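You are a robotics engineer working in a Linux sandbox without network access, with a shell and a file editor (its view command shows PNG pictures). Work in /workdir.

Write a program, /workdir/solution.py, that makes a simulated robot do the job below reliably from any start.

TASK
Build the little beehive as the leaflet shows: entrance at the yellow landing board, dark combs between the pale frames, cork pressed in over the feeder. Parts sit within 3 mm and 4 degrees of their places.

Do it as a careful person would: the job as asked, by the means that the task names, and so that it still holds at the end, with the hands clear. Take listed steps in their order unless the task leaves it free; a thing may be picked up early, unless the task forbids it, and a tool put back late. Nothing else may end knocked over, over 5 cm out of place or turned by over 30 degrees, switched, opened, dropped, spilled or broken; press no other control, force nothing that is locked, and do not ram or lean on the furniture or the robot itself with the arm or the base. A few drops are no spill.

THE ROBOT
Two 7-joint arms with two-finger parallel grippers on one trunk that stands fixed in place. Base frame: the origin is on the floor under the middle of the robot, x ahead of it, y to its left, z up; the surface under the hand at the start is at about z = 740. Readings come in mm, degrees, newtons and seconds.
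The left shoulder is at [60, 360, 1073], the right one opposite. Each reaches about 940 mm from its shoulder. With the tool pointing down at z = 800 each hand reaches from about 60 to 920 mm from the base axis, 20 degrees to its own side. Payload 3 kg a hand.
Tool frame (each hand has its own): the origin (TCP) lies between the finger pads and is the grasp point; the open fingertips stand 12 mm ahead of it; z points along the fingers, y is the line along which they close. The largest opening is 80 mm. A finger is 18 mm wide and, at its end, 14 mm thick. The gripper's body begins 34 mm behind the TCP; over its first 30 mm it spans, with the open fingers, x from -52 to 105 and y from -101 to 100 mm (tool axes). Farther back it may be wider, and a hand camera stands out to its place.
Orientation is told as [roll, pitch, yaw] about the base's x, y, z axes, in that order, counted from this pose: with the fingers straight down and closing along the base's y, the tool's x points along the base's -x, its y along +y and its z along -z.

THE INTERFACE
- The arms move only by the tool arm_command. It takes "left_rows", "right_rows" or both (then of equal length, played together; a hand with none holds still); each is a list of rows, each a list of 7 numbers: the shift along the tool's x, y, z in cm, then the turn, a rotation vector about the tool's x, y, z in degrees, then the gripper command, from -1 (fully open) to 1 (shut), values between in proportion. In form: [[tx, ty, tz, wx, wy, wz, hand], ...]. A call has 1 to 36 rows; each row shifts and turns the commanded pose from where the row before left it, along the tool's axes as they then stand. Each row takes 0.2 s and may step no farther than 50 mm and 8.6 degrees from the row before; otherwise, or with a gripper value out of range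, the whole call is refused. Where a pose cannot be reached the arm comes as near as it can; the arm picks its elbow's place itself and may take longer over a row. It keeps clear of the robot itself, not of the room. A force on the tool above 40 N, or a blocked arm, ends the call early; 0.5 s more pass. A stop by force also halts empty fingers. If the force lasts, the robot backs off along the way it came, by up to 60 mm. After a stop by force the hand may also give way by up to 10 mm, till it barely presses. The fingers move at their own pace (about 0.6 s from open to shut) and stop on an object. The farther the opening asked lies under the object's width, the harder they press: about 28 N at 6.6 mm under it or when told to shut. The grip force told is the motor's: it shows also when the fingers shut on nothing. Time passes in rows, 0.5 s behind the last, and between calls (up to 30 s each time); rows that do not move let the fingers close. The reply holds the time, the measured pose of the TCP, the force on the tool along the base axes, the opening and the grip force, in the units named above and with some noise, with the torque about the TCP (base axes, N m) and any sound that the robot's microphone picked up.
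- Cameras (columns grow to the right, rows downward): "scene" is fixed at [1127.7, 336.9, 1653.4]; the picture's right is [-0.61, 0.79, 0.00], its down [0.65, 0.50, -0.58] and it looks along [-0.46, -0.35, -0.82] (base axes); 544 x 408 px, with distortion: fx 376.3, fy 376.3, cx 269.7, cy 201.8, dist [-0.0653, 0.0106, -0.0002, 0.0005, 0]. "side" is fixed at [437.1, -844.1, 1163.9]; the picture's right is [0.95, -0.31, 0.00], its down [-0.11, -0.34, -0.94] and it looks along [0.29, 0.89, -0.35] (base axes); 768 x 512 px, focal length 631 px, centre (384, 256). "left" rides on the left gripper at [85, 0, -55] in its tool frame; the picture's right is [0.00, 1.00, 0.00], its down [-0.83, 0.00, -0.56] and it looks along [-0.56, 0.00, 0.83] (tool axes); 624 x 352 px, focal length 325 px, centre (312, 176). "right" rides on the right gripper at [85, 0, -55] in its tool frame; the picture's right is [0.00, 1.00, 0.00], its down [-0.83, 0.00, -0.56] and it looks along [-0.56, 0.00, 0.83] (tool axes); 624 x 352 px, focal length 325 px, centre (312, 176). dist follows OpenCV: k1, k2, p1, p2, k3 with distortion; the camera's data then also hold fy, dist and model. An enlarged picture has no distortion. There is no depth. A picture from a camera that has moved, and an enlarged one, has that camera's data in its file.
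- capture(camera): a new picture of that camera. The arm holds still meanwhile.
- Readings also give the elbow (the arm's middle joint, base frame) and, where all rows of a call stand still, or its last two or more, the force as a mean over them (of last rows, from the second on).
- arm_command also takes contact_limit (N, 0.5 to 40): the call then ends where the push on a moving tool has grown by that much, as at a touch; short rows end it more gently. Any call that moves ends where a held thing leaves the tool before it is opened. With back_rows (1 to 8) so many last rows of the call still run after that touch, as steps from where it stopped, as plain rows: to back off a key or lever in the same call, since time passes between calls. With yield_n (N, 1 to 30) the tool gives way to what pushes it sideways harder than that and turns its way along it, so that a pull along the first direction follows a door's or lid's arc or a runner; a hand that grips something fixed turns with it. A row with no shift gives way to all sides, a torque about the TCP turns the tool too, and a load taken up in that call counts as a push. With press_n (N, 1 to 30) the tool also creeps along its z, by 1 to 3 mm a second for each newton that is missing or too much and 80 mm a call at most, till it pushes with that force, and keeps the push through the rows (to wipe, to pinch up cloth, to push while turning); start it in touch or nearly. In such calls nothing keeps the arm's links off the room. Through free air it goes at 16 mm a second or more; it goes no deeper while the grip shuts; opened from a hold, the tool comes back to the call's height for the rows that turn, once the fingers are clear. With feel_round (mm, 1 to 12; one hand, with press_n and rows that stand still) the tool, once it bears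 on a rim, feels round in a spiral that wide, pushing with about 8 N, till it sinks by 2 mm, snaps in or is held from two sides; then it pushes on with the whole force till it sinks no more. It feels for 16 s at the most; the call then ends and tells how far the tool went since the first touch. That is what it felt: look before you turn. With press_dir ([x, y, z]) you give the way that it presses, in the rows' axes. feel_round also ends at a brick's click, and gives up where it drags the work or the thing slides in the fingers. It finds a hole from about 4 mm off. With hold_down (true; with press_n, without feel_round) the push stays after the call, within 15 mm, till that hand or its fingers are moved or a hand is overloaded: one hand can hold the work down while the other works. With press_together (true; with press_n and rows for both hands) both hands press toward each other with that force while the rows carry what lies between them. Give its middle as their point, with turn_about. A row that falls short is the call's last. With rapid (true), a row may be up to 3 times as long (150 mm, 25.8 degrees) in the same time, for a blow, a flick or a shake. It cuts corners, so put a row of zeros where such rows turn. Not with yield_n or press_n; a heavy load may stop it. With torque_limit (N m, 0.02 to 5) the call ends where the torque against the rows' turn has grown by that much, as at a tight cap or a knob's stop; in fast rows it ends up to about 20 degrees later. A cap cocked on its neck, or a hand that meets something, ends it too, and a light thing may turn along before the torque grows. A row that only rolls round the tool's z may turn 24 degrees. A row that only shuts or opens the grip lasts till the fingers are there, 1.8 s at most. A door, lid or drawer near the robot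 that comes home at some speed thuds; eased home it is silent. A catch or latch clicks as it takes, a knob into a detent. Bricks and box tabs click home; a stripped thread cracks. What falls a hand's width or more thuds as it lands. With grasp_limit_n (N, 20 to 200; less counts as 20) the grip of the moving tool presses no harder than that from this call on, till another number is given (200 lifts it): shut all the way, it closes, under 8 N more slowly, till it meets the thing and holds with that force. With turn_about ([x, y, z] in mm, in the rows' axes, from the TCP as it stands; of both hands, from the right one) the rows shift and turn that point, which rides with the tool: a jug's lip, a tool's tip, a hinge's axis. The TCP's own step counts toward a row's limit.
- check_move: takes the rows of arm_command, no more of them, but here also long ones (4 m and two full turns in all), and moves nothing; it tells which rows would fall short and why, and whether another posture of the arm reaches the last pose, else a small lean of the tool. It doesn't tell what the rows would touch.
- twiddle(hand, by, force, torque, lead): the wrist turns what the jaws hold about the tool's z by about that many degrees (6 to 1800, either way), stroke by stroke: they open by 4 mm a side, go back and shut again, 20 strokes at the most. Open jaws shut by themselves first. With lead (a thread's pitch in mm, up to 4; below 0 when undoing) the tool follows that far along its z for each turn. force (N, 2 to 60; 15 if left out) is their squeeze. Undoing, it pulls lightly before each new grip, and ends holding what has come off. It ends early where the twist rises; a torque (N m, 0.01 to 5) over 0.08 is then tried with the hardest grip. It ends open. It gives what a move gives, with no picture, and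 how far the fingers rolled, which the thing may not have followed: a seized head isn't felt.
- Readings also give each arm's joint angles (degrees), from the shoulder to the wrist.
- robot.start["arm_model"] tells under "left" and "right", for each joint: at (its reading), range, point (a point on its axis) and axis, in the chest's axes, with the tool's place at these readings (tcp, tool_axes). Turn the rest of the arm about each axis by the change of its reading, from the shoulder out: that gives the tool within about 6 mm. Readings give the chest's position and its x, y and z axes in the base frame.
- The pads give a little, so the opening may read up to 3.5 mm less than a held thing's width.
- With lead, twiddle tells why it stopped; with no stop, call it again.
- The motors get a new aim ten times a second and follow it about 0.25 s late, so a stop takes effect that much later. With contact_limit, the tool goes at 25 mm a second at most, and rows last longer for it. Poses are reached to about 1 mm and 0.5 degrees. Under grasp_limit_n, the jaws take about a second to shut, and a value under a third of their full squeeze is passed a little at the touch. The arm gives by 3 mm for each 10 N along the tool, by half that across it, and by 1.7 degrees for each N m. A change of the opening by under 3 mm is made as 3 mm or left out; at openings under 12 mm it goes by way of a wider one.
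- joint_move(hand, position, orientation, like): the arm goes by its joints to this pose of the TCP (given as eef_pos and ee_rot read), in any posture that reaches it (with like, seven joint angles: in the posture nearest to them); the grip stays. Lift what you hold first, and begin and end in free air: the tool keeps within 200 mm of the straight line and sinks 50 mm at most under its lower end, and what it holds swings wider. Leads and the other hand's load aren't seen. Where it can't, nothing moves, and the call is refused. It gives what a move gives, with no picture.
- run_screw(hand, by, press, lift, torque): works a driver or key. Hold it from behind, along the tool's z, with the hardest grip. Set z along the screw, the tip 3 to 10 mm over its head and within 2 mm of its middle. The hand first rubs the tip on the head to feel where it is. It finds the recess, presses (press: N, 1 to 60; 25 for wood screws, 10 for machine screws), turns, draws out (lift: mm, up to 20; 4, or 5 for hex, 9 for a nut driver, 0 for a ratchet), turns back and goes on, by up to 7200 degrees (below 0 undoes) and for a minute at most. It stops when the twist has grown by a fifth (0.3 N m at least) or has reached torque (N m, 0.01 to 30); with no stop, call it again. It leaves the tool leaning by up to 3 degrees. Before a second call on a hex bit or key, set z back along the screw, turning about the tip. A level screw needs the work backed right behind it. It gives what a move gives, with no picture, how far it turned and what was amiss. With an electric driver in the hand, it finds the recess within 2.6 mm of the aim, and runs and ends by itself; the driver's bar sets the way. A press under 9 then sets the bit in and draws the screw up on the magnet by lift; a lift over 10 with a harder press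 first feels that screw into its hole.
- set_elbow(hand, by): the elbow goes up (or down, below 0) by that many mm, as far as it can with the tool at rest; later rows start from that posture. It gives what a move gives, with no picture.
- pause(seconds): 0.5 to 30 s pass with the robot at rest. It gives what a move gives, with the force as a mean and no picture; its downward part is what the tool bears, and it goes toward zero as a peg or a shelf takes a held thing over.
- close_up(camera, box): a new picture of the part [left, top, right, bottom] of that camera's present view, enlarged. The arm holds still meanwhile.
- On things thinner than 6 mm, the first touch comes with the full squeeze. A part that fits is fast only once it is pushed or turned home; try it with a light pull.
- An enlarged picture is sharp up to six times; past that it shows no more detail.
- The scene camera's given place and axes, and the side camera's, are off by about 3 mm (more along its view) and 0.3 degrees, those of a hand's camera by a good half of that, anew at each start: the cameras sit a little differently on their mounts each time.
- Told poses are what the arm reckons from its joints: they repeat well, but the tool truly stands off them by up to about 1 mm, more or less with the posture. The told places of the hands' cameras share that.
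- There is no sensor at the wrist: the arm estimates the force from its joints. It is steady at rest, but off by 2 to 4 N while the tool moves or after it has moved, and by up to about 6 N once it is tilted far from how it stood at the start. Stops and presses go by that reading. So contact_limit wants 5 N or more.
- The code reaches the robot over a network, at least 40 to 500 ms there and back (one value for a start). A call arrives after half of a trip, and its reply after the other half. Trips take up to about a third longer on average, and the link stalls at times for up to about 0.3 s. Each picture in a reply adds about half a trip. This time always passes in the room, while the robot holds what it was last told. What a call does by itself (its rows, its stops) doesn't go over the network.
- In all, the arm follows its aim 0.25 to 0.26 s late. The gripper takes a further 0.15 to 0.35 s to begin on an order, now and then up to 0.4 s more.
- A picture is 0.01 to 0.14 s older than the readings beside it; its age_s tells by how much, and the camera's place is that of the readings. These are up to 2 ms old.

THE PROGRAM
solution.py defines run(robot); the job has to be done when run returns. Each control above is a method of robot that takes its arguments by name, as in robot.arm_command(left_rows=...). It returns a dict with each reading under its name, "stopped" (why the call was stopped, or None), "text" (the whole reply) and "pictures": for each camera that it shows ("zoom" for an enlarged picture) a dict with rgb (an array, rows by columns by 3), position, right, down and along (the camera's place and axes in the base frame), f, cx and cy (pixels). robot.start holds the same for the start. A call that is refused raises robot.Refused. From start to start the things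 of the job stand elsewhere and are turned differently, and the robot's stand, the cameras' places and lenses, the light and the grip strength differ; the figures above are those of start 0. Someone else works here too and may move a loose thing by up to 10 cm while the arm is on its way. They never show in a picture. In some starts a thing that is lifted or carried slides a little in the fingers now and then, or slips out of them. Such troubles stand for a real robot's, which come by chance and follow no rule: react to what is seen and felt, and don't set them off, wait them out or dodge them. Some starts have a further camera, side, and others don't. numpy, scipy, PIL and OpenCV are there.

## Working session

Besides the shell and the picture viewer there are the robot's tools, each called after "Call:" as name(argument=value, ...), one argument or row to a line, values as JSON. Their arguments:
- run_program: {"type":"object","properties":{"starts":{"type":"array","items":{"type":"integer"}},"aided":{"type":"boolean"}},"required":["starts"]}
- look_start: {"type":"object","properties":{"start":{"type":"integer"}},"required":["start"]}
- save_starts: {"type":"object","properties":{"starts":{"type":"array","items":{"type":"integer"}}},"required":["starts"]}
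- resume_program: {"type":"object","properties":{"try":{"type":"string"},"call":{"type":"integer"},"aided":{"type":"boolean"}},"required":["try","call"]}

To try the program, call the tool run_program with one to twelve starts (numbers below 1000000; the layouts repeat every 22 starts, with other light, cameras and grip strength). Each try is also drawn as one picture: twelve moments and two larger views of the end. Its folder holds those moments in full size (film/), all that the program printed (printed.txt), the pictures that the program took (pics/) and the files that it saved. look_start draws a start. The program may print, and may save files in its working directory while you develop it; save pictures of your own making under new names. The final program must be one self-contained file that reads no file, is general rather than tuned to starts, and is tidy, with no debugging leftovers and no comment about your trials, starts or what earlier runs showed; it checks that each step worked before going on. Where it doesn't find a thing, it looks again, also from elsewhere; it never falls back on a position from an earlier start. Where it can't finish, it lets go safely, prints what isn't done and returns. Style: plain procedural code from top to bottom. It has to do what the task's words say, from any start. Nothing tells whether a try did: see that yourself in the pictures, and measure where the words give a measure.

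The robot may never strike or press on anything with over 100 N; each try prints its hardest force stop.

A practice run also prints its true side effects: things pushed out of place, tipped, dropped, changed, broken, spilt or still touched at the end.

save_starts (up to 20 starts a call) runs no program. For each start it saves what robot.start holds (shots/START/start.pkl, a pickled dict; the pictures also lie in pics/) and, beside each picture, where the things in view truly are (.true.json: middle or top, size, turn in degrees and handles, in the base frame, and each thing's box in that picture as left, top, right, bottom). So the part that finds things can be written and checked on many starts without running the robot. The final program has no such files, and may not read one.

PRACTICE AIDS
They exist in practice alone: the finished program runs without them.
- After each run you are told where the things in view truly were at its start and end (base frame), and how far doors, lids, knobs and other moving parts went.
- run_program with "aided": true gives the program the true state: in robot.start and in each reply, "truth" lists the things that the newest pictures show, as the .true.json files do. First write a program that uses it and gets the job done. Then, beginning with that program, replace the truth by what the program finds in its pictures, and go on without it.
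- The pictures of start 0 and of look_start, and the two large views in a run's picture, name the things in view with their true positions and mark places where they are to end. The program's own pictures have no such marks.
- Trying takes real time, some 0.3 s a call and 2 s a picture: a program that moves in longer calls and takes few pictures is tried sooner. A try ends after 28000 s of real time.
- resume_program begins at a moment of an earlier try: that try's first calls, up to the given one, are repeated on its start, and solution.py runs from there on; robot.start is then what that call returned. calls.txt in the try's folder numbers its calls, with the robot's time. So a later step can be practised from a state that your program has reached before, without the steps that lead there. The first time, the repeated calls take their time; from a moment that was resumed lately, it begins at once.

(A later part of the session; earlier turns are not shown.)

```bash
cd /workdir && ls runs | tail -12 && cut -c1-230 runs/016_start4/printed.txt | sed -n 1,140p
```

```text
013_start0
013_start23
014_start0
014_start23
015_start0
015_start23
016_start1
016_start2
016_start3
016_start4
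016_start5
016_start6
  #1 t3.4 l n14 [ 470.   520.1 1129.8   -0.1    0.     0.1] err [ 0.   0.1  0.2  0.1 -0.  -0.1] F [ 2.  -1.2  0.3] w 80.0 
  #2 t6.0 r n10 [ 626.5 -170.1 1183.     0.     0.     0. ] err [ 1.1 -0.1 -0.3  0.   0.   0. ] F [-0.4  1.3 -0.4] w 80.0 
#3 find roof [ 851.54 -287.92  739.97   -0.      0.    -96.2 ] 0.87
#3 find feeder [ 618.72 -259.22  838.99   -0.12   -0.      1.38] 0.63
#3 find comb 1 [ 616.32 -209.42  838.99    0.11   -0.   -177.59] 0.88
#3 find comb 2 [ 614.23 -159.36  839.      0.26   -0.01 -177.54] 0.99
#3 find pale frame 1 [ 622.78 -358.76  839.     -0.04   -0.   -177.61] 0.83
#3 find pale frame 2 [ 620.69 -308.92  839.      0.04   -0.   -177.57] 0.76
  #4 t13.0 r n16 [ 470.3 -519.7 1130.2    0.     0.     0. ] err [-0.3  0.3 -0.2  0.   0.   0. ] F [2.1 1.6 0.7] w 80.0 
  #5 t16.9 l n16 [ 627.3  170.3 1183.     0.     0.     0.1] err [ 0.3  0.3 -0.3  0.   0.  -0.1] F [0.4 0.1 1.3] w 80.0 
#6 find cover [637.86  13.33 740.     0.    -0.   -95.84] 0.93
#6 find floor [858.98  21.4  739.96  -0.     0.   -77.78] 0.77
#6 find long wall 1 [809.81 307.12 854.96  -0.06   0.    96.13] 0.69
#6 find long wall 2 [861.1  313.12 854.98  -0.03  -0.    96.19] 0.70
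#6 find entrance wall [707.05 294.86 855.01   0.21  -0.    96.19] 0.73
#6 find vent wall [758.79 300.86 855.    -0.08   0.01  96.45] 0.82
#6 find cork [630.74 223.   740.     0.    -0.     0.03] 0.81
  #7 t26.6 l n24 [ 660.2   32.7  977.4   -0.2    2.8 -140. ] err [ 0.1 -0.5 -0.5  0.2 -0.2  0. ] F [ 0.3 -1.6  2.7] w 80.0 
  #9 t31.0 l n18 [ 581.6  109.4 1004.3    0.1  -11.1  -60.1] err [ 0.1 -0.7 -0.5 -0.1 -0.1  0.1] F [ 1.9 -2.6  0.5] w 80.0 
  #11 t35.9 l n20 [612.1  -1.4 976.6   0.1   3.1  29.9] err [ 0.1  0.1  0.3 -0.1  0.1  0.1] F [ 0.4 -1.3  2.2] w 80.0 
#12 confirm cover [636.81  13.11 739.95  -0.    -0.   -95.82] 0.96 0.99 [637.86  13.33 740.     0.    -0.   -95.84]
#12 calibrate left cover [637.8   12.2  740.    -0.    -0.   -95.88] [-0.9   1.35 -0.99  0.06 -0.04 -0.  ] [0.94 0.94 0.94]
  #13 t39.9 l n11 [637.5  12.1 980.2   0.2   0.2  -5.9] err [ 0.3 -0.1 -0.2 -0.2  0.2  0. ] F [ 1.  -1.1 -0.6] w 41.9 
#14 confirm cover [637.53  12.02 740.     0.    -0.   -95.9 ] 0.89 0.98 [637.8   12.2  740.     0.     0.   -95.88]
  #15 t42.5 l n9 [637.9  12.1 814.7  -0.2  -0.1  -5.9] err [-0.4  0.1 -0.2  0.2 -0.1 -0. ] F [-0.2 -0.3  3.3] w 41.9 
#16 confirm cover [637.4   12.76 739.93  -0.     0.   -95.81] 0.59 0.86 [637.53  12.02 740.     0.    -0.   -95.9 ]
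  #17 t45.5 l n8 [638.   12.6 764.8  -0.2  -0.   -5.9] err [-0.6 -0.1 -0.4  0.2  0.   0.1] F [ 0.4 -0.6  2. ] w 41.9 
  #18 t47.0 l n1 [638.   12.7 764.9  -0.2   0.   -6. ] err [-0.6 -0.  -0.5  0.2  0.   0.2] F [1.2 0.  1.2] w 26.0 
  #19 t48.4 l n4 [637.7  12.9 793.   -0.2  -0.   -5.9] err [-0.3  0.2 -0.6  0.2  0.   0.1] F [ 1.5 -1.5 -1.3] w 26.0 
  #20 t50.8 l n9 [637.7  13.3 980.1  -0.2  -0.   -5.9] err [-0.2  0.6 -0.1  0.2  0.   0.1] F [-0.7 -0.9 -2.1] w 26.0 
  #21 t56.9 l n27 [699.5 559.6 788.8   0.2   0.  -89.9] err [-0.4 -0.5  0.7 -0.2  0.  -0.1] F [ 1.8 -1.5  0.5] w 26.0 
  #22 t59.5 l n10 [699.2 560.1 765.2   0.1   0.  -90. ] err [ 0.1 -0.8 -1.7 -0.1  0.  -0. ] F [2.5 0.1 0. ] w 26.0 stopped in row 10 (left hand): the force on the tool changed by as much as was asked; the commanded pose now l
  #23 t60.7 l n1 [699.4 560.2 765.3   0.2   0.  -90. ] err [ 0.1  0.2 -0.1 -0.1 -0.  -0. ] F [ 1.9 -0.2  1.7] w 38.1 
  #24 t62.2 l n4 [699.5 560.3 795.7   0.2   0.  -90. ] err [ 0.2  0.3 -0.5 -0.1 -0.  -0. ] F [ 1.7 -2.7 -0.2] w 38.1 
  #25 t69.1 l n26 [775.  100.7 992.8   0.1   0.2  12. ] err [ 0.3  0.3 -0.8 -0.1  0.2  0.2] F [0.3 0.2 0.9] w 49.9 
#26 confirm floor [860.45  20.3  739.89  -0.    -0.   -77.82] 0.91 0.92 [858.98  21.4  740.     0.     0.   -77.78]
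  #27 t71.4 l n7 [777.1  99.1 902.    0.1   0.1  12.1] err [-0.1 -0.4 -0.1 -0.1  0.1  0.1] F [ 2.  -0.1  1.8] w 49.9 
#28 confirm floor [860.36  20.26 739.86  -0.01  -0.01 -77.82] 0.91 0.86 [860.45  20.3  739.89  -0.    -0.   -77.82]
  #29 t74.5 l n8 [776.6  99.2 852.7   0.1   0.2  12. ] err [ 0.2 -0.2 -0.7 -0.1  0.2  0.2] F [ 0.5 -1.9  1.6] w 49.9 
  #30 t75.9 l n1 [776.5  99.2 852.8   0.    0.1  12.1] err [ 0.3 -0.1 -0.8 -0.   0.1  0.1] F [-0.8 -1.1  2.9] w 23.9 
  #31 t82.6 l n25 [617.2 124.2 852.    0.    0.   -9.8] err [ 0.2 -0.7  0.  -0.  -0.  -0.2] F [ 0.5 -0.4  0.8] w 23.9 
  #32 t83.8 l n1 [618.2 124.5 852.    0.    0.   -9.8] err [-0.8 -0.2  0.  -0.  -0.  -0.2] F [ 0.3 -2.7  1.6] w 49.9 
  #33 t86.0 l n8 [617.6 124.6 902.2   0.    0.   -9.8] err [-0.2 -0.2 -0.2 -0.  -0.  -0.2] F [ 0.  -0.1 -1.2] w 49.9 
  #34 t90.6 l n20 [ 654.    12.9 1022.7   -0.1    3.    60.1] err [-0.4 -0.3 -0.4  0.1 -0.  -0.1] F [ 0.4  0.8 -0.8] w 49.9 
  #36 t94.6 l n16 [ 558.    38.1 1049.8   -0.   -11.1   -0.1] err [-0.9 -0.1 -0.3  0.  -0.1  0.1] F [ 1.  -0.8 -1. ] w 49.9 
  #38 t98.8 l n17 [ 658.4   66.2 1022.5   -0.3    2.9  -69.8] err [ 0.1  0.2 -0.1  0.3 -0.1 -0.2] F [-0.4 -1.8  1.1] w 49.9 
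  #40 t103.0 l n17 [ 753.5  109.4 1049.8    0.   -10.8 -140. ] err [-0.2  0.2 -0.4 -0.   0.2 -0. ] F [ 0.9 -2.2  1.9] w 49.9 
#41 confirm floor [668.47  18.25 739.99  -0.    -0.   -99.79] 0.82 0.88 [665.08  19.52 740.     0.     0.   -99.8 ]
#41 calibrate left floor [ 668.36   18.48  739.97   -0.01   -0.01 -100.01] [-0.34  1.21 -1.87  0.02 -0.17  0.13] [0.88 0.81 0.88 0.83]
  #42 t109.4 l n25 [ 469.6  519.8 1129.6    0.2   -0.1    0. ] err [ 0.4 -0.2  0.4 -0.2 -0.1 -0. ] F [ 1.9 -2.6 -1. ] w 49.9 
  #43 t114.8 r n24 [ 693.6   18.5 1022.2    0.2    2.9  140.1] err [-0.7  0.2  0.1 -0.2 -0.1 -0.1] F [-1.2  1.3  1.4] w 80.0 
  #45 t119.0 r n17 [ 633.7  -66.6 1049.3    0.   -10.7   70.1] err [-0.6  0.2  0.1 -0.   0.3 -0.1] F [-1.7  1.9  0. ] w 80.0 
  #47 t124.6 r n24 [ 656.8   63.4 1022.6    0.1    3.2  -60.1] err [ 0.6  0.2 -0.3 -0.1  0.2  0.1] F [-3.2  1.8 -1.1] w 80.0 
  #49 t128.6 r n16 [ 561.    37.1 1049.5   -0.2  -10.9   -0.1] err [-0.5 -0.1 -0.1  0.2  0.1  0.1] F [-1.4 -0.7 -0.1] w 80.0 
#50 confirm floor [667.78  18.66 739.86  -0.    -0.01 -99.94] 0.82 0.99 [ 668.36   18.48  739.97   -0.01   -0.01 -100.01]
#50 calibrate right floor [667.95  18.73 739.97   0.    -0.01 -99.94] [-0.38  0.48 -0.39  0.01  0.07  0.05] [0.87 0.88 0.87 0.83]
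  #51 t132.8 r n14 [ 522.  -154.9 1113.9   -0.   -23.4   50.3] err [ 0.   0.2  0.  -0.1 -0.4 -0.3] F [-0.7  0.5 -0.7] w 80.0 
  #52 t137.6 l n19 [806.1 306.2 980.3   0.    0.   96.1] err [ 0.5  0.3 -0.3 -0.1 -0.   0. ] F [ 2.9 -0.8  1.9] w 31.9 
#53 confirm long wall 1 [811.49 307.2  855.    -0.09   0.    95.92] 0.93 0.97 [809.81 307.12 855.     0.     0.    96.13]
  #54 t139.9 l n7 [808.1 307.  884.8   0.1   0.   96. ] err [-0.2 -0.1  0.2 -0.2 -0.  -0.1] F [ 0.8 -1.7  2.7] w 31.9 
#55 confirm long wall 1 [811.29 307.62 855.11  -0.17  -0.01  95.92] 0.79 0.83 [811.49 307.2  855.    -0.09   0.    95.92]
  #56 t142.9 l n8 [808.2 307.1 835.3   0.    0.   96. ] err [ 0.2 -0.3 -0.2  0.   0.  -0.1] F [ 1.7 -0.9  1.9] w 31.9 
  #57 t143.9 l n1 [808.2 307.1 835.3   0.    0.   96.1] err [ 0.2 -0.3 -0.2  0.   0.  -0.2] F [ 1.7 -1.1  1.9] w 15.8 
  #58 t145.3 l n4 [808.  307.1 863.3   0.1   0.   96. ] err [ 0.2 -0.1 -0.2 -0.1  0.  -0.1] F [ 0.3 -1.2 -2.1] w 15.8 
  #59 t147.3 l n7 [807.8 306.7 980.7   0.    0.   96. ] err [ 0.6  0.1 -0.7  0.   0.  -0.1] F [ 1.3 -1.5  0.1] w 15.8 
  #60 t154.1 l n31 [606.4  29.1 990.6   0.   -0.1 -99.8] err [-0.4  0.1 -0.6  0.  -0.1 -0.1] F [ 2.2 -0.4  1.1] w 15.8 
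   truth long wall 1 [ 0.6 -0.  -0.1] long wall -100.0 0
   truth long wall 1 [ 0.6 -0.  -0.1] long wall -100.0 0
#62 hive right [667.55  18.74 739.62  -0.02   0.02 -99.93] 0.82
#62 hive left [668.13  17.99 739.98  -0.01  -0.   -99.69] 0.93
#62 held long wall 1 [   0.8    -2.91  -20.3  -179.99   -0.85  179.82] 0.73 each [0.52 0.85]
  #63 t156.0 l n2 [606.1  27.  965.    0.   -0.8 -99.8] err [-0.5  0.4 -0.3 -0.   0.  -0.1] F [ 0.8 -1.6 -0.5] w 15.8 
   truth long wall 1 [-0.9 -2.  -0.8] long wall -100.0 1
   truth long wall 1 [-0.9 -2.  -0.8] long wall -100.0 1
#65 hive right [667.48  18.75 739.61  -0.02   0.01 -99.93] 0.81
#65 hive left [667.92  17.65 739.98  -0.     0.   -99.61] 0.92
#65 held long wall 1 [  0.2   -3.08 -19.91 180.    -0.68 179.71] 0.73 each [0.58 0.82]
  #66 t158.7 l n6 [ 572.1   32.5  952.7   24.9    1.3 -100.2] err [ 0.4  0.8 -0.1  0.1 -0.2 -0. ] F [ 2.8 -1.2  0.6] w 15.8 
  #67 t159.9 l n3 [ 571.9   32.3  952.2   24.9    1.3 -100.2] err [ 0.3  0.9 -0.1  0.1 -0.2 -0. ] F [ 2.4 -1.1  1.2] w 15.8 
  #68 t167.2 l n36 [605.4  27.6 945.1  -0.2  -1.1 -99.8] err [ 0.2  0.2 -8.1  0.2 -0.4 -0.1] F [1.3 0.6 3.7] w 15.8 stopped in row 34 (left hand): the force on the tool changed by as much as was asked; the commanded pose now l
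   truth long wall 1 [-0.7 -1.8 -0.5] long wall -100.0 4
   truth long wall 1 [-0.7 -1.8 -0.5] long wall -100.0 4
#70 hive right [666.04  18.38 739.55  -0.02   0.02 -99.47] 0.82
#70 hive left [666.76  17.14 740.08   0.     0.01 -99.23] 0.93
#70 held long wall 1 [  1.42  -3.03 -20.48 179.94   1.09 179.83] 0.67 each [0.44 0.81]
#70 entered False [ -2.36   0.84 100.49  -0.28  -2.19  -0.4 ]
  #71 t170.4 l n20 [605.3  28.1 917.4   0.   -0.7 -99.8] err [ -0.7  -0.4 -63.3  -0.2   0.4  -0. ] F [ 1.4 -1.3  0.4] w 15.8 stopped in row 8 (left hand): the force on the tool changed by as much as was asked; the commanded pose n
#71 down [-2.69  0.58 72.79 -0.08 -1.79 -0.4 ]
  #72 t171.6 l n1 [604.9  27.9 918.4   0.   -0.8 -99.8] err [-0.3 -0.4 -1.   0.  -0.1 -0. ] F [ 1.  -1.3  0.9] w 27.9 
  #73 t173.0 l n4 [605.4  27.3 948.    0.   -0.8 -99.7] err [-0.8  0.2 -0.6 -0.  -0.1 -0.1] F [ 2.1 -0.8 -0.2] w 27.9 
  #74 t174.8 l n6 [ 605.2   27.5 1011.1    0.    -0.8  -99.8] err [-0.6  0.  -1.1  0.  -0.1 -0. ] F [ 0.8 -1.7 -1.4] w 27.9 
#76 hive right [661.97  13.55 739.43  -0.01   0.02 -97.66] 0.77
#76 hive left [662.2   13.04 740.11  -0.01  -0.01 -97.54] 0.67
#76 seat long wall 1 [-1.06  0.73 -2.28 -3.98 -0.04 -1.12] 0.30
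  #77 t179.4 l n15 [846.9 313.1 980.5  -0.2   0.1 -83.7] err [-0.2 -0.8 -0.5  0.2  0.1 -0.1] F [-0.1 -1.5  0.1] w 31.9 
#78 confirm long wall 2 [863.21 312.28 855.06   0.03   0.01  95.94] 0.70 0.94 [861.1  313.12 855.     0.     0.    96.19]
  #79 t181.6 l n7 [859.6 311.8 885.1  -0.2   0.1 -83.7] err [-0.1 -0.1 -0.   0.2  0.1 -0.4] F [ 1.8 -0.9  1.4] w 31.9 
#80 confirm long wall 2 [863.53 312.25 855.13  -0.16   0.02  95.85] 0.88 0.81 [863.21 312.28 855.06   0.03   0.01  95.94]
  #81 t184.7 l n8 [860.4 311.1 835.3   0.   -0.2 -84.1] err [-0.8  0.2 -0.2 -0.  -0.2 -0.1] F [ 2.  -1.8  1.7] w 31.9 
  #82 t185.9 l n1 [860.3 311.2 835.3   0.   -0.2 -84. ] err [-0.7  0.1 -0.2 -0.  -0.2 -0.2] F [ 1.9 -1.3  2. ] w 15.8 
  #83 t187.3 l n4 [860.1 311.4 863.4   0.   -0.2 -84. ] err [-0.5 -0.  -0.3 -0.  -0.2 -0.2] F [ 0.1 -0.7 -0.4] w 15.8 
  #84 t189.3 l n7 [847.4 313.  980.7   0.   -0.2 -84. ] err [ 0.5 -0.7 -0.7 -0.  -0.2 -0.2] F [ 0.8 -0.4 -0.1] w 15.8 
  #85 t192.7 l n14 [723.9   3.9 991.1   0.   -0.1 -97.5] err [-1.  -0.2 -1.  -0.  -0.1 -0. ] F [ 2.1 -1.2  1.8] w 15.8 
   truth long wall 2 [ 0.1  1.2 -0.6] long wall 82.0 0
   truth long wall 2 [ 0.1  1.2 -0.6] long wall 82.0 0
#87 hive right [661.87  13.7  739.53  -0.01   0.01 -97.64] 0.77
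#87 hive left [663.    12.96 739.96   0.     0.01 -98.13] 0.79
#87 held long wall 2 [  0.62   3.45 -19.59 179.98   0.14   0.15] 0.73 each [0.73 0.73]
  #88 t194.7 l n2 [724.2   3.4 965.5   0.   -0.1 -98. ] err [-0.1 -0.6 -0.1 -0.   0.   0. ] F [ 1.1 -1.1  0.6] w 15.8 
   truth long wall 2 [ 0.7 -0.1  0.4] long wall 82.0 0
   truth long wall 2 [ 0.7 -0.1  0.4] long wall 82.0 0
#90 hive right [661.91  13.57 739.51  -0.02   0.02 -97.67] 0.75
#90 hive left [662.69  12.49 739.96  -0.     0.01 -98.26] 0.82
#90 held long wall 2 [ -0.06   3.27 -19.6  179.97   0.22   0.13] 0.71 each [0.65 0.73]
  #91 t197.7 l n6 [691.    9.8 949.4  25.1  -2.  -98.1] err [ 0.3 -0.3  0.3 -0.1  0.2 -0. ] F [ 2.1 -2.5 -0.8] w 15.8 
  #92 t199.0 l n3 [691.6   8.8 950.3  25.1  -2.  -98.1] err [-0.2  0.6 -0.2 -0.1  0.2 -0. ] F [ 2.9 -2.4 -0.2] w 15.8 
  #93 t200.2 l n3 [691.    8.9 949.6  25.1  -2.  -98.1] err [-0.4  0.5 -0.2 -0.1  0.2 -0. ] F [ 1.7 -2.7 -1.5] w 15.8 
  #94 t202.1 l n36 [691.1   8.1 947.2  24.   -2.3 -98.4] err [ -0.5 -33.4 -10.  -24.   -2.1  -0.2] F [ 1.3 -0.6  0.9] w 15.8 stopped in row 6 (left hand): the force on the tool changed by as much as was asked; the commanded pose n
   truth long wall 2 [ 1.   0.9 -0.1] long wall 82.0 25
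   truth long wall 2 [ 1.   0.9 -0.1] long wall 82.0 25
#96 hive right [661.85  13.59 739.56  -0.02   0.02 -97.66] 0.75
#96 hive left [662.25  13.88 740.15  -0.01  -0.01 -97.58] 0.72
#96 held long wall 2 [  1.32   3.14 -19.93 179.93  -0.33   0.12] 0.70 each [0.69 0.72]
#96 entered False [  0.19  41.87 101.47 -24.06   2.73  -0.52]
  #97 t204.4 l n20 [690.9   8.5 945.6  23.5  -2.4 -98.7] err [ -3.2  36.1 -81.7   0.5  -0.2   0.2] F [ 0.8 -0.5  1.4] w 15.8 stopped in row 3 (left hand): the force on the tool changed by as much as was asked; the commanded pose n
#97 down [  0.62  41.94  99.91 -23.55   2.89  -0.8 ]
  #98 t205.4 l n1 [690.6   8.4 946.   23.7  -2.4 -98.7] err [-0.2 -0.1 -0.5 -0.2 -0.   0. ] F [ 1.2 -0.1  1.9] w 27.6 
  #99 t206.6 l n3 [690.3   8.8 975.7  24.1  -2.4 -98.5] err [ 0.2 -0.5 -0.4 -0.6  0.1 -0.2] F [ 2.1  0.2 -1.7] w 27.6 
  #100 t207.6 l n2 [ 689.9    8.3 1009.3   24.1   -2.4  -98.5] err [-0.3 -1.2  0.3 -0.6  0.1 -0.2] F [ 1.5 -2.2  1.2] w 27.6 
#102 hive right [661.83  13.53 739.59   0.     0.03 -97.53] 0.69
#102 hive left [662.37  14.04 740.03  -0.01   0.   -97.76] 0.46
#102 seat long wall 2 [-0.4  -1.86 -3.2   2.49  1.8  -0.91] 0.25
  #103 t211.9 l n13 [705.  295.3 980.3   0.3   0.  -83.5] err [ 0.7 -1.9 -0.3 -0.5 -0.  -0.3] F [ 0.9 -2.3  0.8] w 24.8 
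#104 confirm entrance wall [708.41 295.67 855.     0.04   0.    95.8 ] 0.96 0.83 [707.05 294.86 855.     0.     0.    96.19]
  #105 t214.2 l n7 [708.3 295.3 887.2   0.2   0.  -83.9] err [-0.4 -0.1 -0.2 -0.2  0.  -0.3] F [ 0.8 -1.5  2.3] w 24.8 
#106 confirm entrance wall [708.24 295.98 855.02   0.25   0.    95.89] 0.93 0.51 [708.41 295.67 855.     0.04   0.    95.8 ]
  #107 t217.3 l n8 [708.2 296.1 837.6   0.2   0.  -83.9] err [ 0.1  0.  -0.6 -0.2  0.  -0.2] F [ 0.7 -1.8  1.8] w 24.8 
  #108 t218.5 l n1 [708.2 296.2 837.6   0.2   0.  -83.9] err [ 0.2  0.1 -0.6 -0.2  0.  -0.2] F [ 0.6 -1.7  1.8] w 9.0 
  #109 t219.9 l n4 [708.3 296.4 865.2   0.2   0.  -83.9] err [ 0.4  0.2 -0.2 -0.2  0.  -0.2] F [ 0.6 -0.3 -0.7] w 8.1 
  #110 t221.9 l n7 [707.2 296.1 979.9   0.2   0.  -83.9] err [ 0.2 -0.9  0.1 -0.2  0.  -0.2] F [ 0.1  0.1 -1.6] w 8.1 
```

View /workdir/runs/016_start4/film.png

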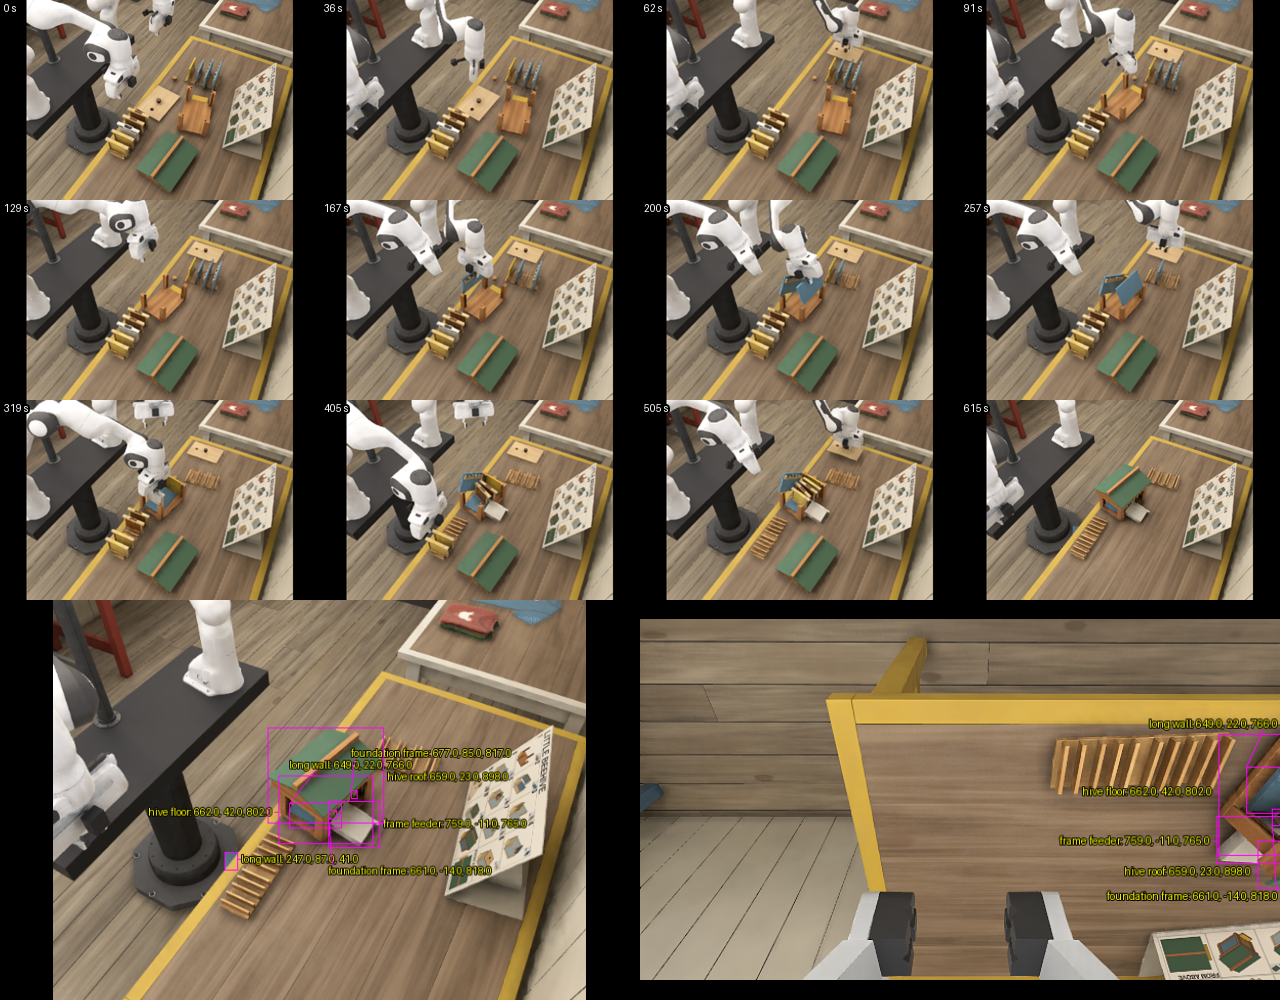

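```bash
cd /workdir && cut -c1-260 runs/016_start6/printed.txt | sed -n '95,200p'
```

```text
  #78 t189.5 l n8 [ 604.3   13.6 1010.1   -0.2    0.6   79.6] err [-1.3 -0.2 -0.1  0.1 -0.2  0.2] F [ 1.4  1.3 -1. ] w 27.8 
#80 hive right [ 665.64    0.08  739.81   -0.01    0.02 -100.57] 0.82
#80 hive left [ 666.78    1.13  739.91    0.03    0.02 -100.31] 0.91
#80 seat long wall 1 [ 0.23 -0.69  0.61  0.06 -0.08  0.07] 0.87
  #81 t196.4 l n24 [848.4 294.  979.5  -0.2  -0.2 -59.8] err [ 1.   0.9  0.5  0.3 -0.2 -0.2] F [0.4 0.1 0.7] w 31.8 
#82 confirm long wall 2 [864.14 291.89 855.05   0.12   0.01 119.96] 0.76 0.97 [863.08 293.45 855.     0.     0.   120.05]
  #83 t198.8 l n7 [861.2 290.  884.7  -0.2  -0.2 -59.7] err [-0.2  0.   0.4  0.1 -0.2 -0.3] F [ 0.5 -0.4  1.1] w 31.8 
#84 confirm long wall 2 [864.04 291.99 855.13  -0.29   0.02 119.87] 0.92 0.85 [864.14 291.89 855.05   0.12   0.01 119.96]
  #85 t202.0 l n8 [861.4 290.8 834.2  -0.2  -0.2 -60.2] err [ 0.3  0.5  0.9  0.2 -0.2  0.1] F [0.5 0.4 1.1] w 31.8 
  #86 t203.3 l n1 [861.3 290.7 834.4  -0.2  -0.2 -60.2] err [ 0.2  0.4  0.7  0.2 -0.2  0.1] F [0.5 0.2 1.4] w 15.9 
  #87 t204.7 l n4 [861.4 290.8 862.6  -0.2  -0.2 -60.2] err [ 0.3  0.5  0.5  0.2 -0.2  0.1] F [ 1.1  0.2 -0.3] w 15.9 
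  #88 t207.2 l n9 [847.8 291.8 979.1  -0.    0.1 -60.2] err [-0.1  0.7  0.9 -0.   0.1  0.1] F [ 0.5  0.6 -0.1] w 15.9 
  #89 t210.7 l n14 [ 729.3  -10.3  990.    -0.1   -0.2 -100.2] err [ 0.   1.2 -0.1  0.1 -0.2 -0.1] F [ 1.1  0.7 -1.4] w 15.5 
   truth long wall 2 [-1.2  0.4  0.5] long wall 80.0 0
   truth long wall 2 [-1.2  0.4  0.5] long wall 80.0 0
#91 hive right [ 665.61   -0.    739.76   -0.      0.01 -100.58] 0.81
#91 hive left [ 666.93    0.15  739.88    0.      0.   -100.79] 0.93
#91 held long wall 2 [  0.03   3.44 -20.63 179.93  -0.27  -0.07] 0.71 each [0.81 0.65]
  #92 t213.0 l n2 [ 728.5  -11.7  963.7    0.1    0.2 -100.8] err [-0.2  0.2  0.6 -0.2 -0.1 -0.1] F [ 0.4 -0.8 -1.6] w 15.5 
   truth long wall 2 [-0.5 -0.2  0.2] long wall 79.0 1
   truth long wall 2 [-0.5 -0.2  0.2] long wall 79.0 1
#94 hive right [ 665.47   -0.17  739.8    -0.01    0.01 -100.61] 0.81
#94 hive left [ 666.89    0.09  739.88    0.      0.   -100.84] 0.92
#94 held long wall 2 [ -0.21   3.55 -20.49 179.8   -0.04  -0.13] 0.73 each [0.85 0.69]
  #95 t216.1 l n6 [ 695.    -3.7  949.2   25.    -1.8 -101. ] err [ 0.2 -0.1 -0.5 -0.2  0.   0.1] F [1.5 0.4 0. ] w 15.5 
  #96 t217.4 l n3 [ 695.    -3.5  948.4   25.    -1.8 -101. ] err [ 0.6 -0.2 -0.1 -0.2  0.   0.1] F [1.6 0.4 0. ] w 15.5 
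  #97 t225.2 l n36 [ 727.8  -11.   936.3   -0.1    0.3 -100.7] err [-0.   0.   0.  -0.1  0.3 -0.3] F [ 0.6  0.2 -1.4] w 15.5 
  #98 t226.3 l n2 [ 728.   -11.1  934.9   -0.1    0.3 -100.7] err [-0.   0.2  0.3 -0.1  0.3 -0.3] F [ 1.4  0.1 -2. ] w 15.5 
   truth long wall 2 [-1.2  0.2  0.1] long wall 79.0 1
   truth long wall 2 [-1.2  0.2  0.1] long wall 79.0 1
#100 hive right [ 666.43    0.47  739.88   -0.01    0.03 -100.67] 0.81
#100 hive left [ 667.63    0.36  739.88    0.01    0.   -100.92] 0.93
#100 held long wall 2 [ -0.56   3.31 -20.38 179.85  -0.26  -0.21] 0.77 each [0.87 0.67]
#100 entered True [-0.46  1.17 90.38 -0.04 -0.04  0.43]
  #101 t232.3 l n20 [ 727.7  -10.8  844.6    0.     0.  -100.7] err [ 0.2 -0.2 -0.4 -0.2 -0.  -0.3] F [0.7 1.9 2.1] w 15.5 
#101 down [-0.12  1.57  0.09 -0.14  0.26  0.43]
  #102 t233.6 l n1 [ 727.9  -10.7  843.4    0.     0.1 -100.7] err [ 0.3  0.   0.8 -0.2  0.1 -0.3] F [0.7 1.6 2. ] w 27.8 
  #103 t235.0 l n4 [ 727.9  -10.9  873.8    0.     0.1 -100.7] err [ 0.2  0.1  0.4 -0.2  0.1 -0.3] F [ 1.2  0.  -1.2] w 27.8 
  #104 t237.3 l n8 [ 727.5  -10.8 1010.1    0.     0.  -100.7] err [ 0.2 -0.3 -0.1 -0.2 -0.  -0.3] F [0.6 0.3 0.1] w 27.8 
#106 hive right [ 666.54    0.28  739.98    0.      0.02 -100.71] 0.84
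#106 hive left [ 667.33    0.5   739.75    0.     -0.01 -100.63] 0.87
#106 seat long wall 2 [-0.12 -0.32  0.05 -0.69  0.22  0.1 ] 0.87
  #107 t241.4 l n12 [728.6 215.9 979.9  -0.1   0.  -60. ] err [-0.2  0.7  0.1  0.1  0.  -0. ] F [-0.3 -0.8  0.5] w 24.8 
#108 confirm entrance wall [729.25 214.56 855.     0.1    0.   119.9 ] 0.96 0.85 [727.85 215.76 855.     0.     0.   119.96]
  #109 t243.8 l n7 [729.3 214.2 886.7  -0.1   0.  -60. ] err [-0.3 -0.1  0.3  0.   0.  -0.1] F [ 0.4  0.5 -0.4] w 24.8 
#110 confirm entrance wall [729.05 214.16 855.02  -0.08  -0.   119.9 ] 0.96 0.72 [729.25 214.56 855.     0.1    0.   119.9 ]
  #111 t247.0 l n8 [729.1 214.1 837.2  -0.1   0.  -60. ] err [-0.1 -0.  -0.2  0.1 -0.  -0.1] F [0.4 1.1 0. ] w 24.8 
  #112 t248.3 l n1 [729.2 214.2 837.1  -0.1   0.  -60. ] err [-0.   0.1 -0.1  0.1 -0.  -0.1] F [0.4 0.9 0. ] w 8.9 
  #113 t249.8 l n4 [729.1 214.1 864.3  -0.1   0.  -60. ] err [-0.1 -0.   0.7  0.1 -0.  -0.1] F [0.4 1.6 0.1] w 8.9 
  #114 t251.4 l n7 [729.  213.9 976.   -0.1   0.  -60. ] err [-0.2 -0.2  4.   0.1 -0.  -0.1] F [ 0.1 -0.1 -1.4] w 0.0 stopped in row 6 (left hand): the held thing left the tool; the commanded pose is now the measured one
Setback: the entrance wall slipped out of the fingers
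  #115 t252.5 l n2 [729.1 213.8 979.9  -0.1   0.  -60. ] err [-0.1  0.   0.1  0.  -0.  -0. ] F [ 0.4  0.1 -1.5] w 25.2 
#116 confirm entrance wall [734.82 200.41 855.    -0.03   0.   117.11] 0.26 0.05 [729.03 213.92 855.     0.     0.   120.  ]
#116 find entrance wall [702.29 247.64 855.    -0.15  -0.   -57.68] 0.51
  #117 t255.3 l n8 [702.5 247.5 979.5  -0.1   0.  -58. ] err [-0.2  0.2  0.5 -0.   0.   0.3] F [ 1.2 -0.1 -1. ] w 25.2 
#118 confirm entrance wall [701.35 248.81 855.     0.    -0.   -56.08] 0.30 0.40 [702.29 247.64 855.     0.     0.   -57.68]
#118 find entrance wall [687.44 252.95 855.    -0.05   0.   130.51] 0.31
  #119 t259.4 l n14 [ 628.2  170.  1183.    -0.1    0.    -0.1] err [-0.6  0.  -0.3  0.1  0.   0.1] F [ 0.8  0.1 -0.4] w 25.2 
#120 find entrance wall [632.   152.5  855.    -0.    -0.   -56.92] 0.43
  #121 t262.7 l n10 [ 607.3  330.  1183.3   -0.1    0.    -0.1] err [ 0.3  0.  -0.6  0.1  0.   0.1] F [ 1.1 -0.8 -1.4] w 25.2 
#122 find entrance wall [617.   199.51 855.     0.41  -0.   -57.19] 0.45
  #123 t266.6 l n13 [ 635.    38.7 1182.5    0.     0.   -19.7] err [-0.5  0.5  0.2  0.   0.  -0.3] F [ 0.3  0.  -1. ] w 25.2 
#124 find entrance wall [ 692.18  131.02  855.     -0.06   -0.   -149.07] 0.38
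  #125 t271.5 l n18 [ 680.8  511.2 1183.     0.1   -0.1  -79.9] err [ 0.4  0.4 -0.3 -0.1 -0.1 -0.1] F [ 0.2 -0.1  0.2] w 25.2 
#126 find entrance wall [710.37 267.26 855.     0.01  -0.   112.1 ] 0.28
  #127 t275.6 l n14 [ 719.3  210.4 1182.6   -0.1    0.1 -100.2] err [-0.3 -0.2  0.1  0.1  0.1  0.2] F [ 1.  -0.4  1.1] w 25.2 
#128 find entrance wall [ 682.86  249.77  855.      0.43   -0.01 -147.32] 0.60
  #129 t281.5 l n23 [683.  249.2 979.9  -0.6   0.1  32.5] err [ 0.2 -0.4  0.1  0.2  0.1  0.2] F [0.1 0.1 1. ] w 25.2 
#130 confirm entrance wall [ 680.74  245.38  855.     -0.01   -0.   -147.96] 0.35 0.42 [ 682.86  249.77  855.      0.      0.   -147.32]
#130 find entrance wall [684.82 191.8  855.     0.08  -0.    93.27] 0.25
  #131 t285.1 l n12 [ 627.6  169.7 1181.8   -0.2    0.     0. ] err [ 0.  -0.3  0.9  0.2  0.   0. ] F [ 0.6  1.4 -0.3] w 25.2 
#132 find entrance wall [631.53 152.13 855.    -0.04   0.   123.02] 0.48
  #133 t288.4 l n10 [ 607.5  329.7 1182.4   -0.2    0.1   -0.1] err [ 0.1 -0.3  0.3  0.2  0.1  0.1] F [0.7 0.1 0.6] w 25.2 
#134 find entrance wall [627.91 183.08 855.     0.39  -0.   -57.18] 0.46
  #135 t292.3 l n13 [ 634.4   38.2 1182.4    0.2    0.2  -20.1] err [-0.1 -0.2  0.3 -0.2  0.2  0.1] F [ 0.2 -0.2 -0.4] w 25.2 
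#136 find entrance wall [672.84 119.44 855.     0.     0.    32.04] 0.30
  #137 t297.2 l n18 [ 680.5  510.2 1183.2    0.     0.1  -80. ] err [-0.5 -0.1 -0.5 -0.   0.1 -0. ] F [-1.2  0.4  0.8] w 25.2 
#138 find entrance wall [719.43 227.55 855.     0.     0.    27.65] 0.27
  #139 t301.2 l n14 [ 719.8  210.4 1183.2    0.     0.1  -99.7] err [-0.2  0.3 -0.5  0.   0.1 -0.3] F [1.  1.  0.6] w 25.2 
#140 find entrance wall [666.52 174.82 855.     0.01  -0.02 -57.28] 0.44
  #141 t306.3 l n19 [ 587.8  550.3 1183.3   -0.1   -0.3   -0.2] err [-0.2  0.3 -0.6  0.1 -0.3  0.2] F [1.6 0.8 0.8] w 25.2 
#142 find entrance wall [613.76 240.34 855.    -0.02   0.   -57.49] 0.25
  #143 t310.2 l n13 [ 734.5  322.2 1182.6    0.     0.1  -39.9] err [-0.5  0.4  0.1  0.   0.1 -0.1] F [ 1.2 -0.4 -0.4] w 25.2 
#144 find entrance wall [ 692.78  174.    854.99    0.01    0.   -149.59] 0.37
  #145 t315.2 l n19 [ 584.2  102.3 1182.     0.1    0.1   60.1] err [ 0.1 -0.5  0.7 -0.1  0.1 -0.1] F [ 1.7 -0.9 -0.9] w 25.2 
#146 find entrance wall [684.34 184.91 855.    -0.01   0.   -63.68] 0.38
Setback: not found: entrance wall
Traceback (most recent call last):
  File "solution.py", line 1169, in run
    _run(Counted(robot))
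    ~~~~^^^^^^^^^^^^^^^^
  File "solution.py", line 1105, in run
    attempt(robot, fit_wall, "entrance wall", [pose((-96, 0, 125), yaw=yaw) for yaw in both(90)])
    ~~~~~~~^^^^^^^^^^^^^^^^^^^^^^^^^^^^^^^^^^^^^^^^^^^^^^^^^^^^^^^^^^^^^^^^^^^^^^^^^^^^^^^^^^^^^^
  File "solution.py", line 1078, in attempt
    return step(robot, *arguments)
  File "solution.py", line 989, in fit_wall
    goal = take(robot, side, name, [places["floor"] @ seat for seat in seats])
  File "solution.py", line 753, in take
    if not see_again(robot, side, name):
           ~~~~~~~~~^^^^^^^^^^^^^^^^^^^
  File "solution.py", line 742, in see_again
```

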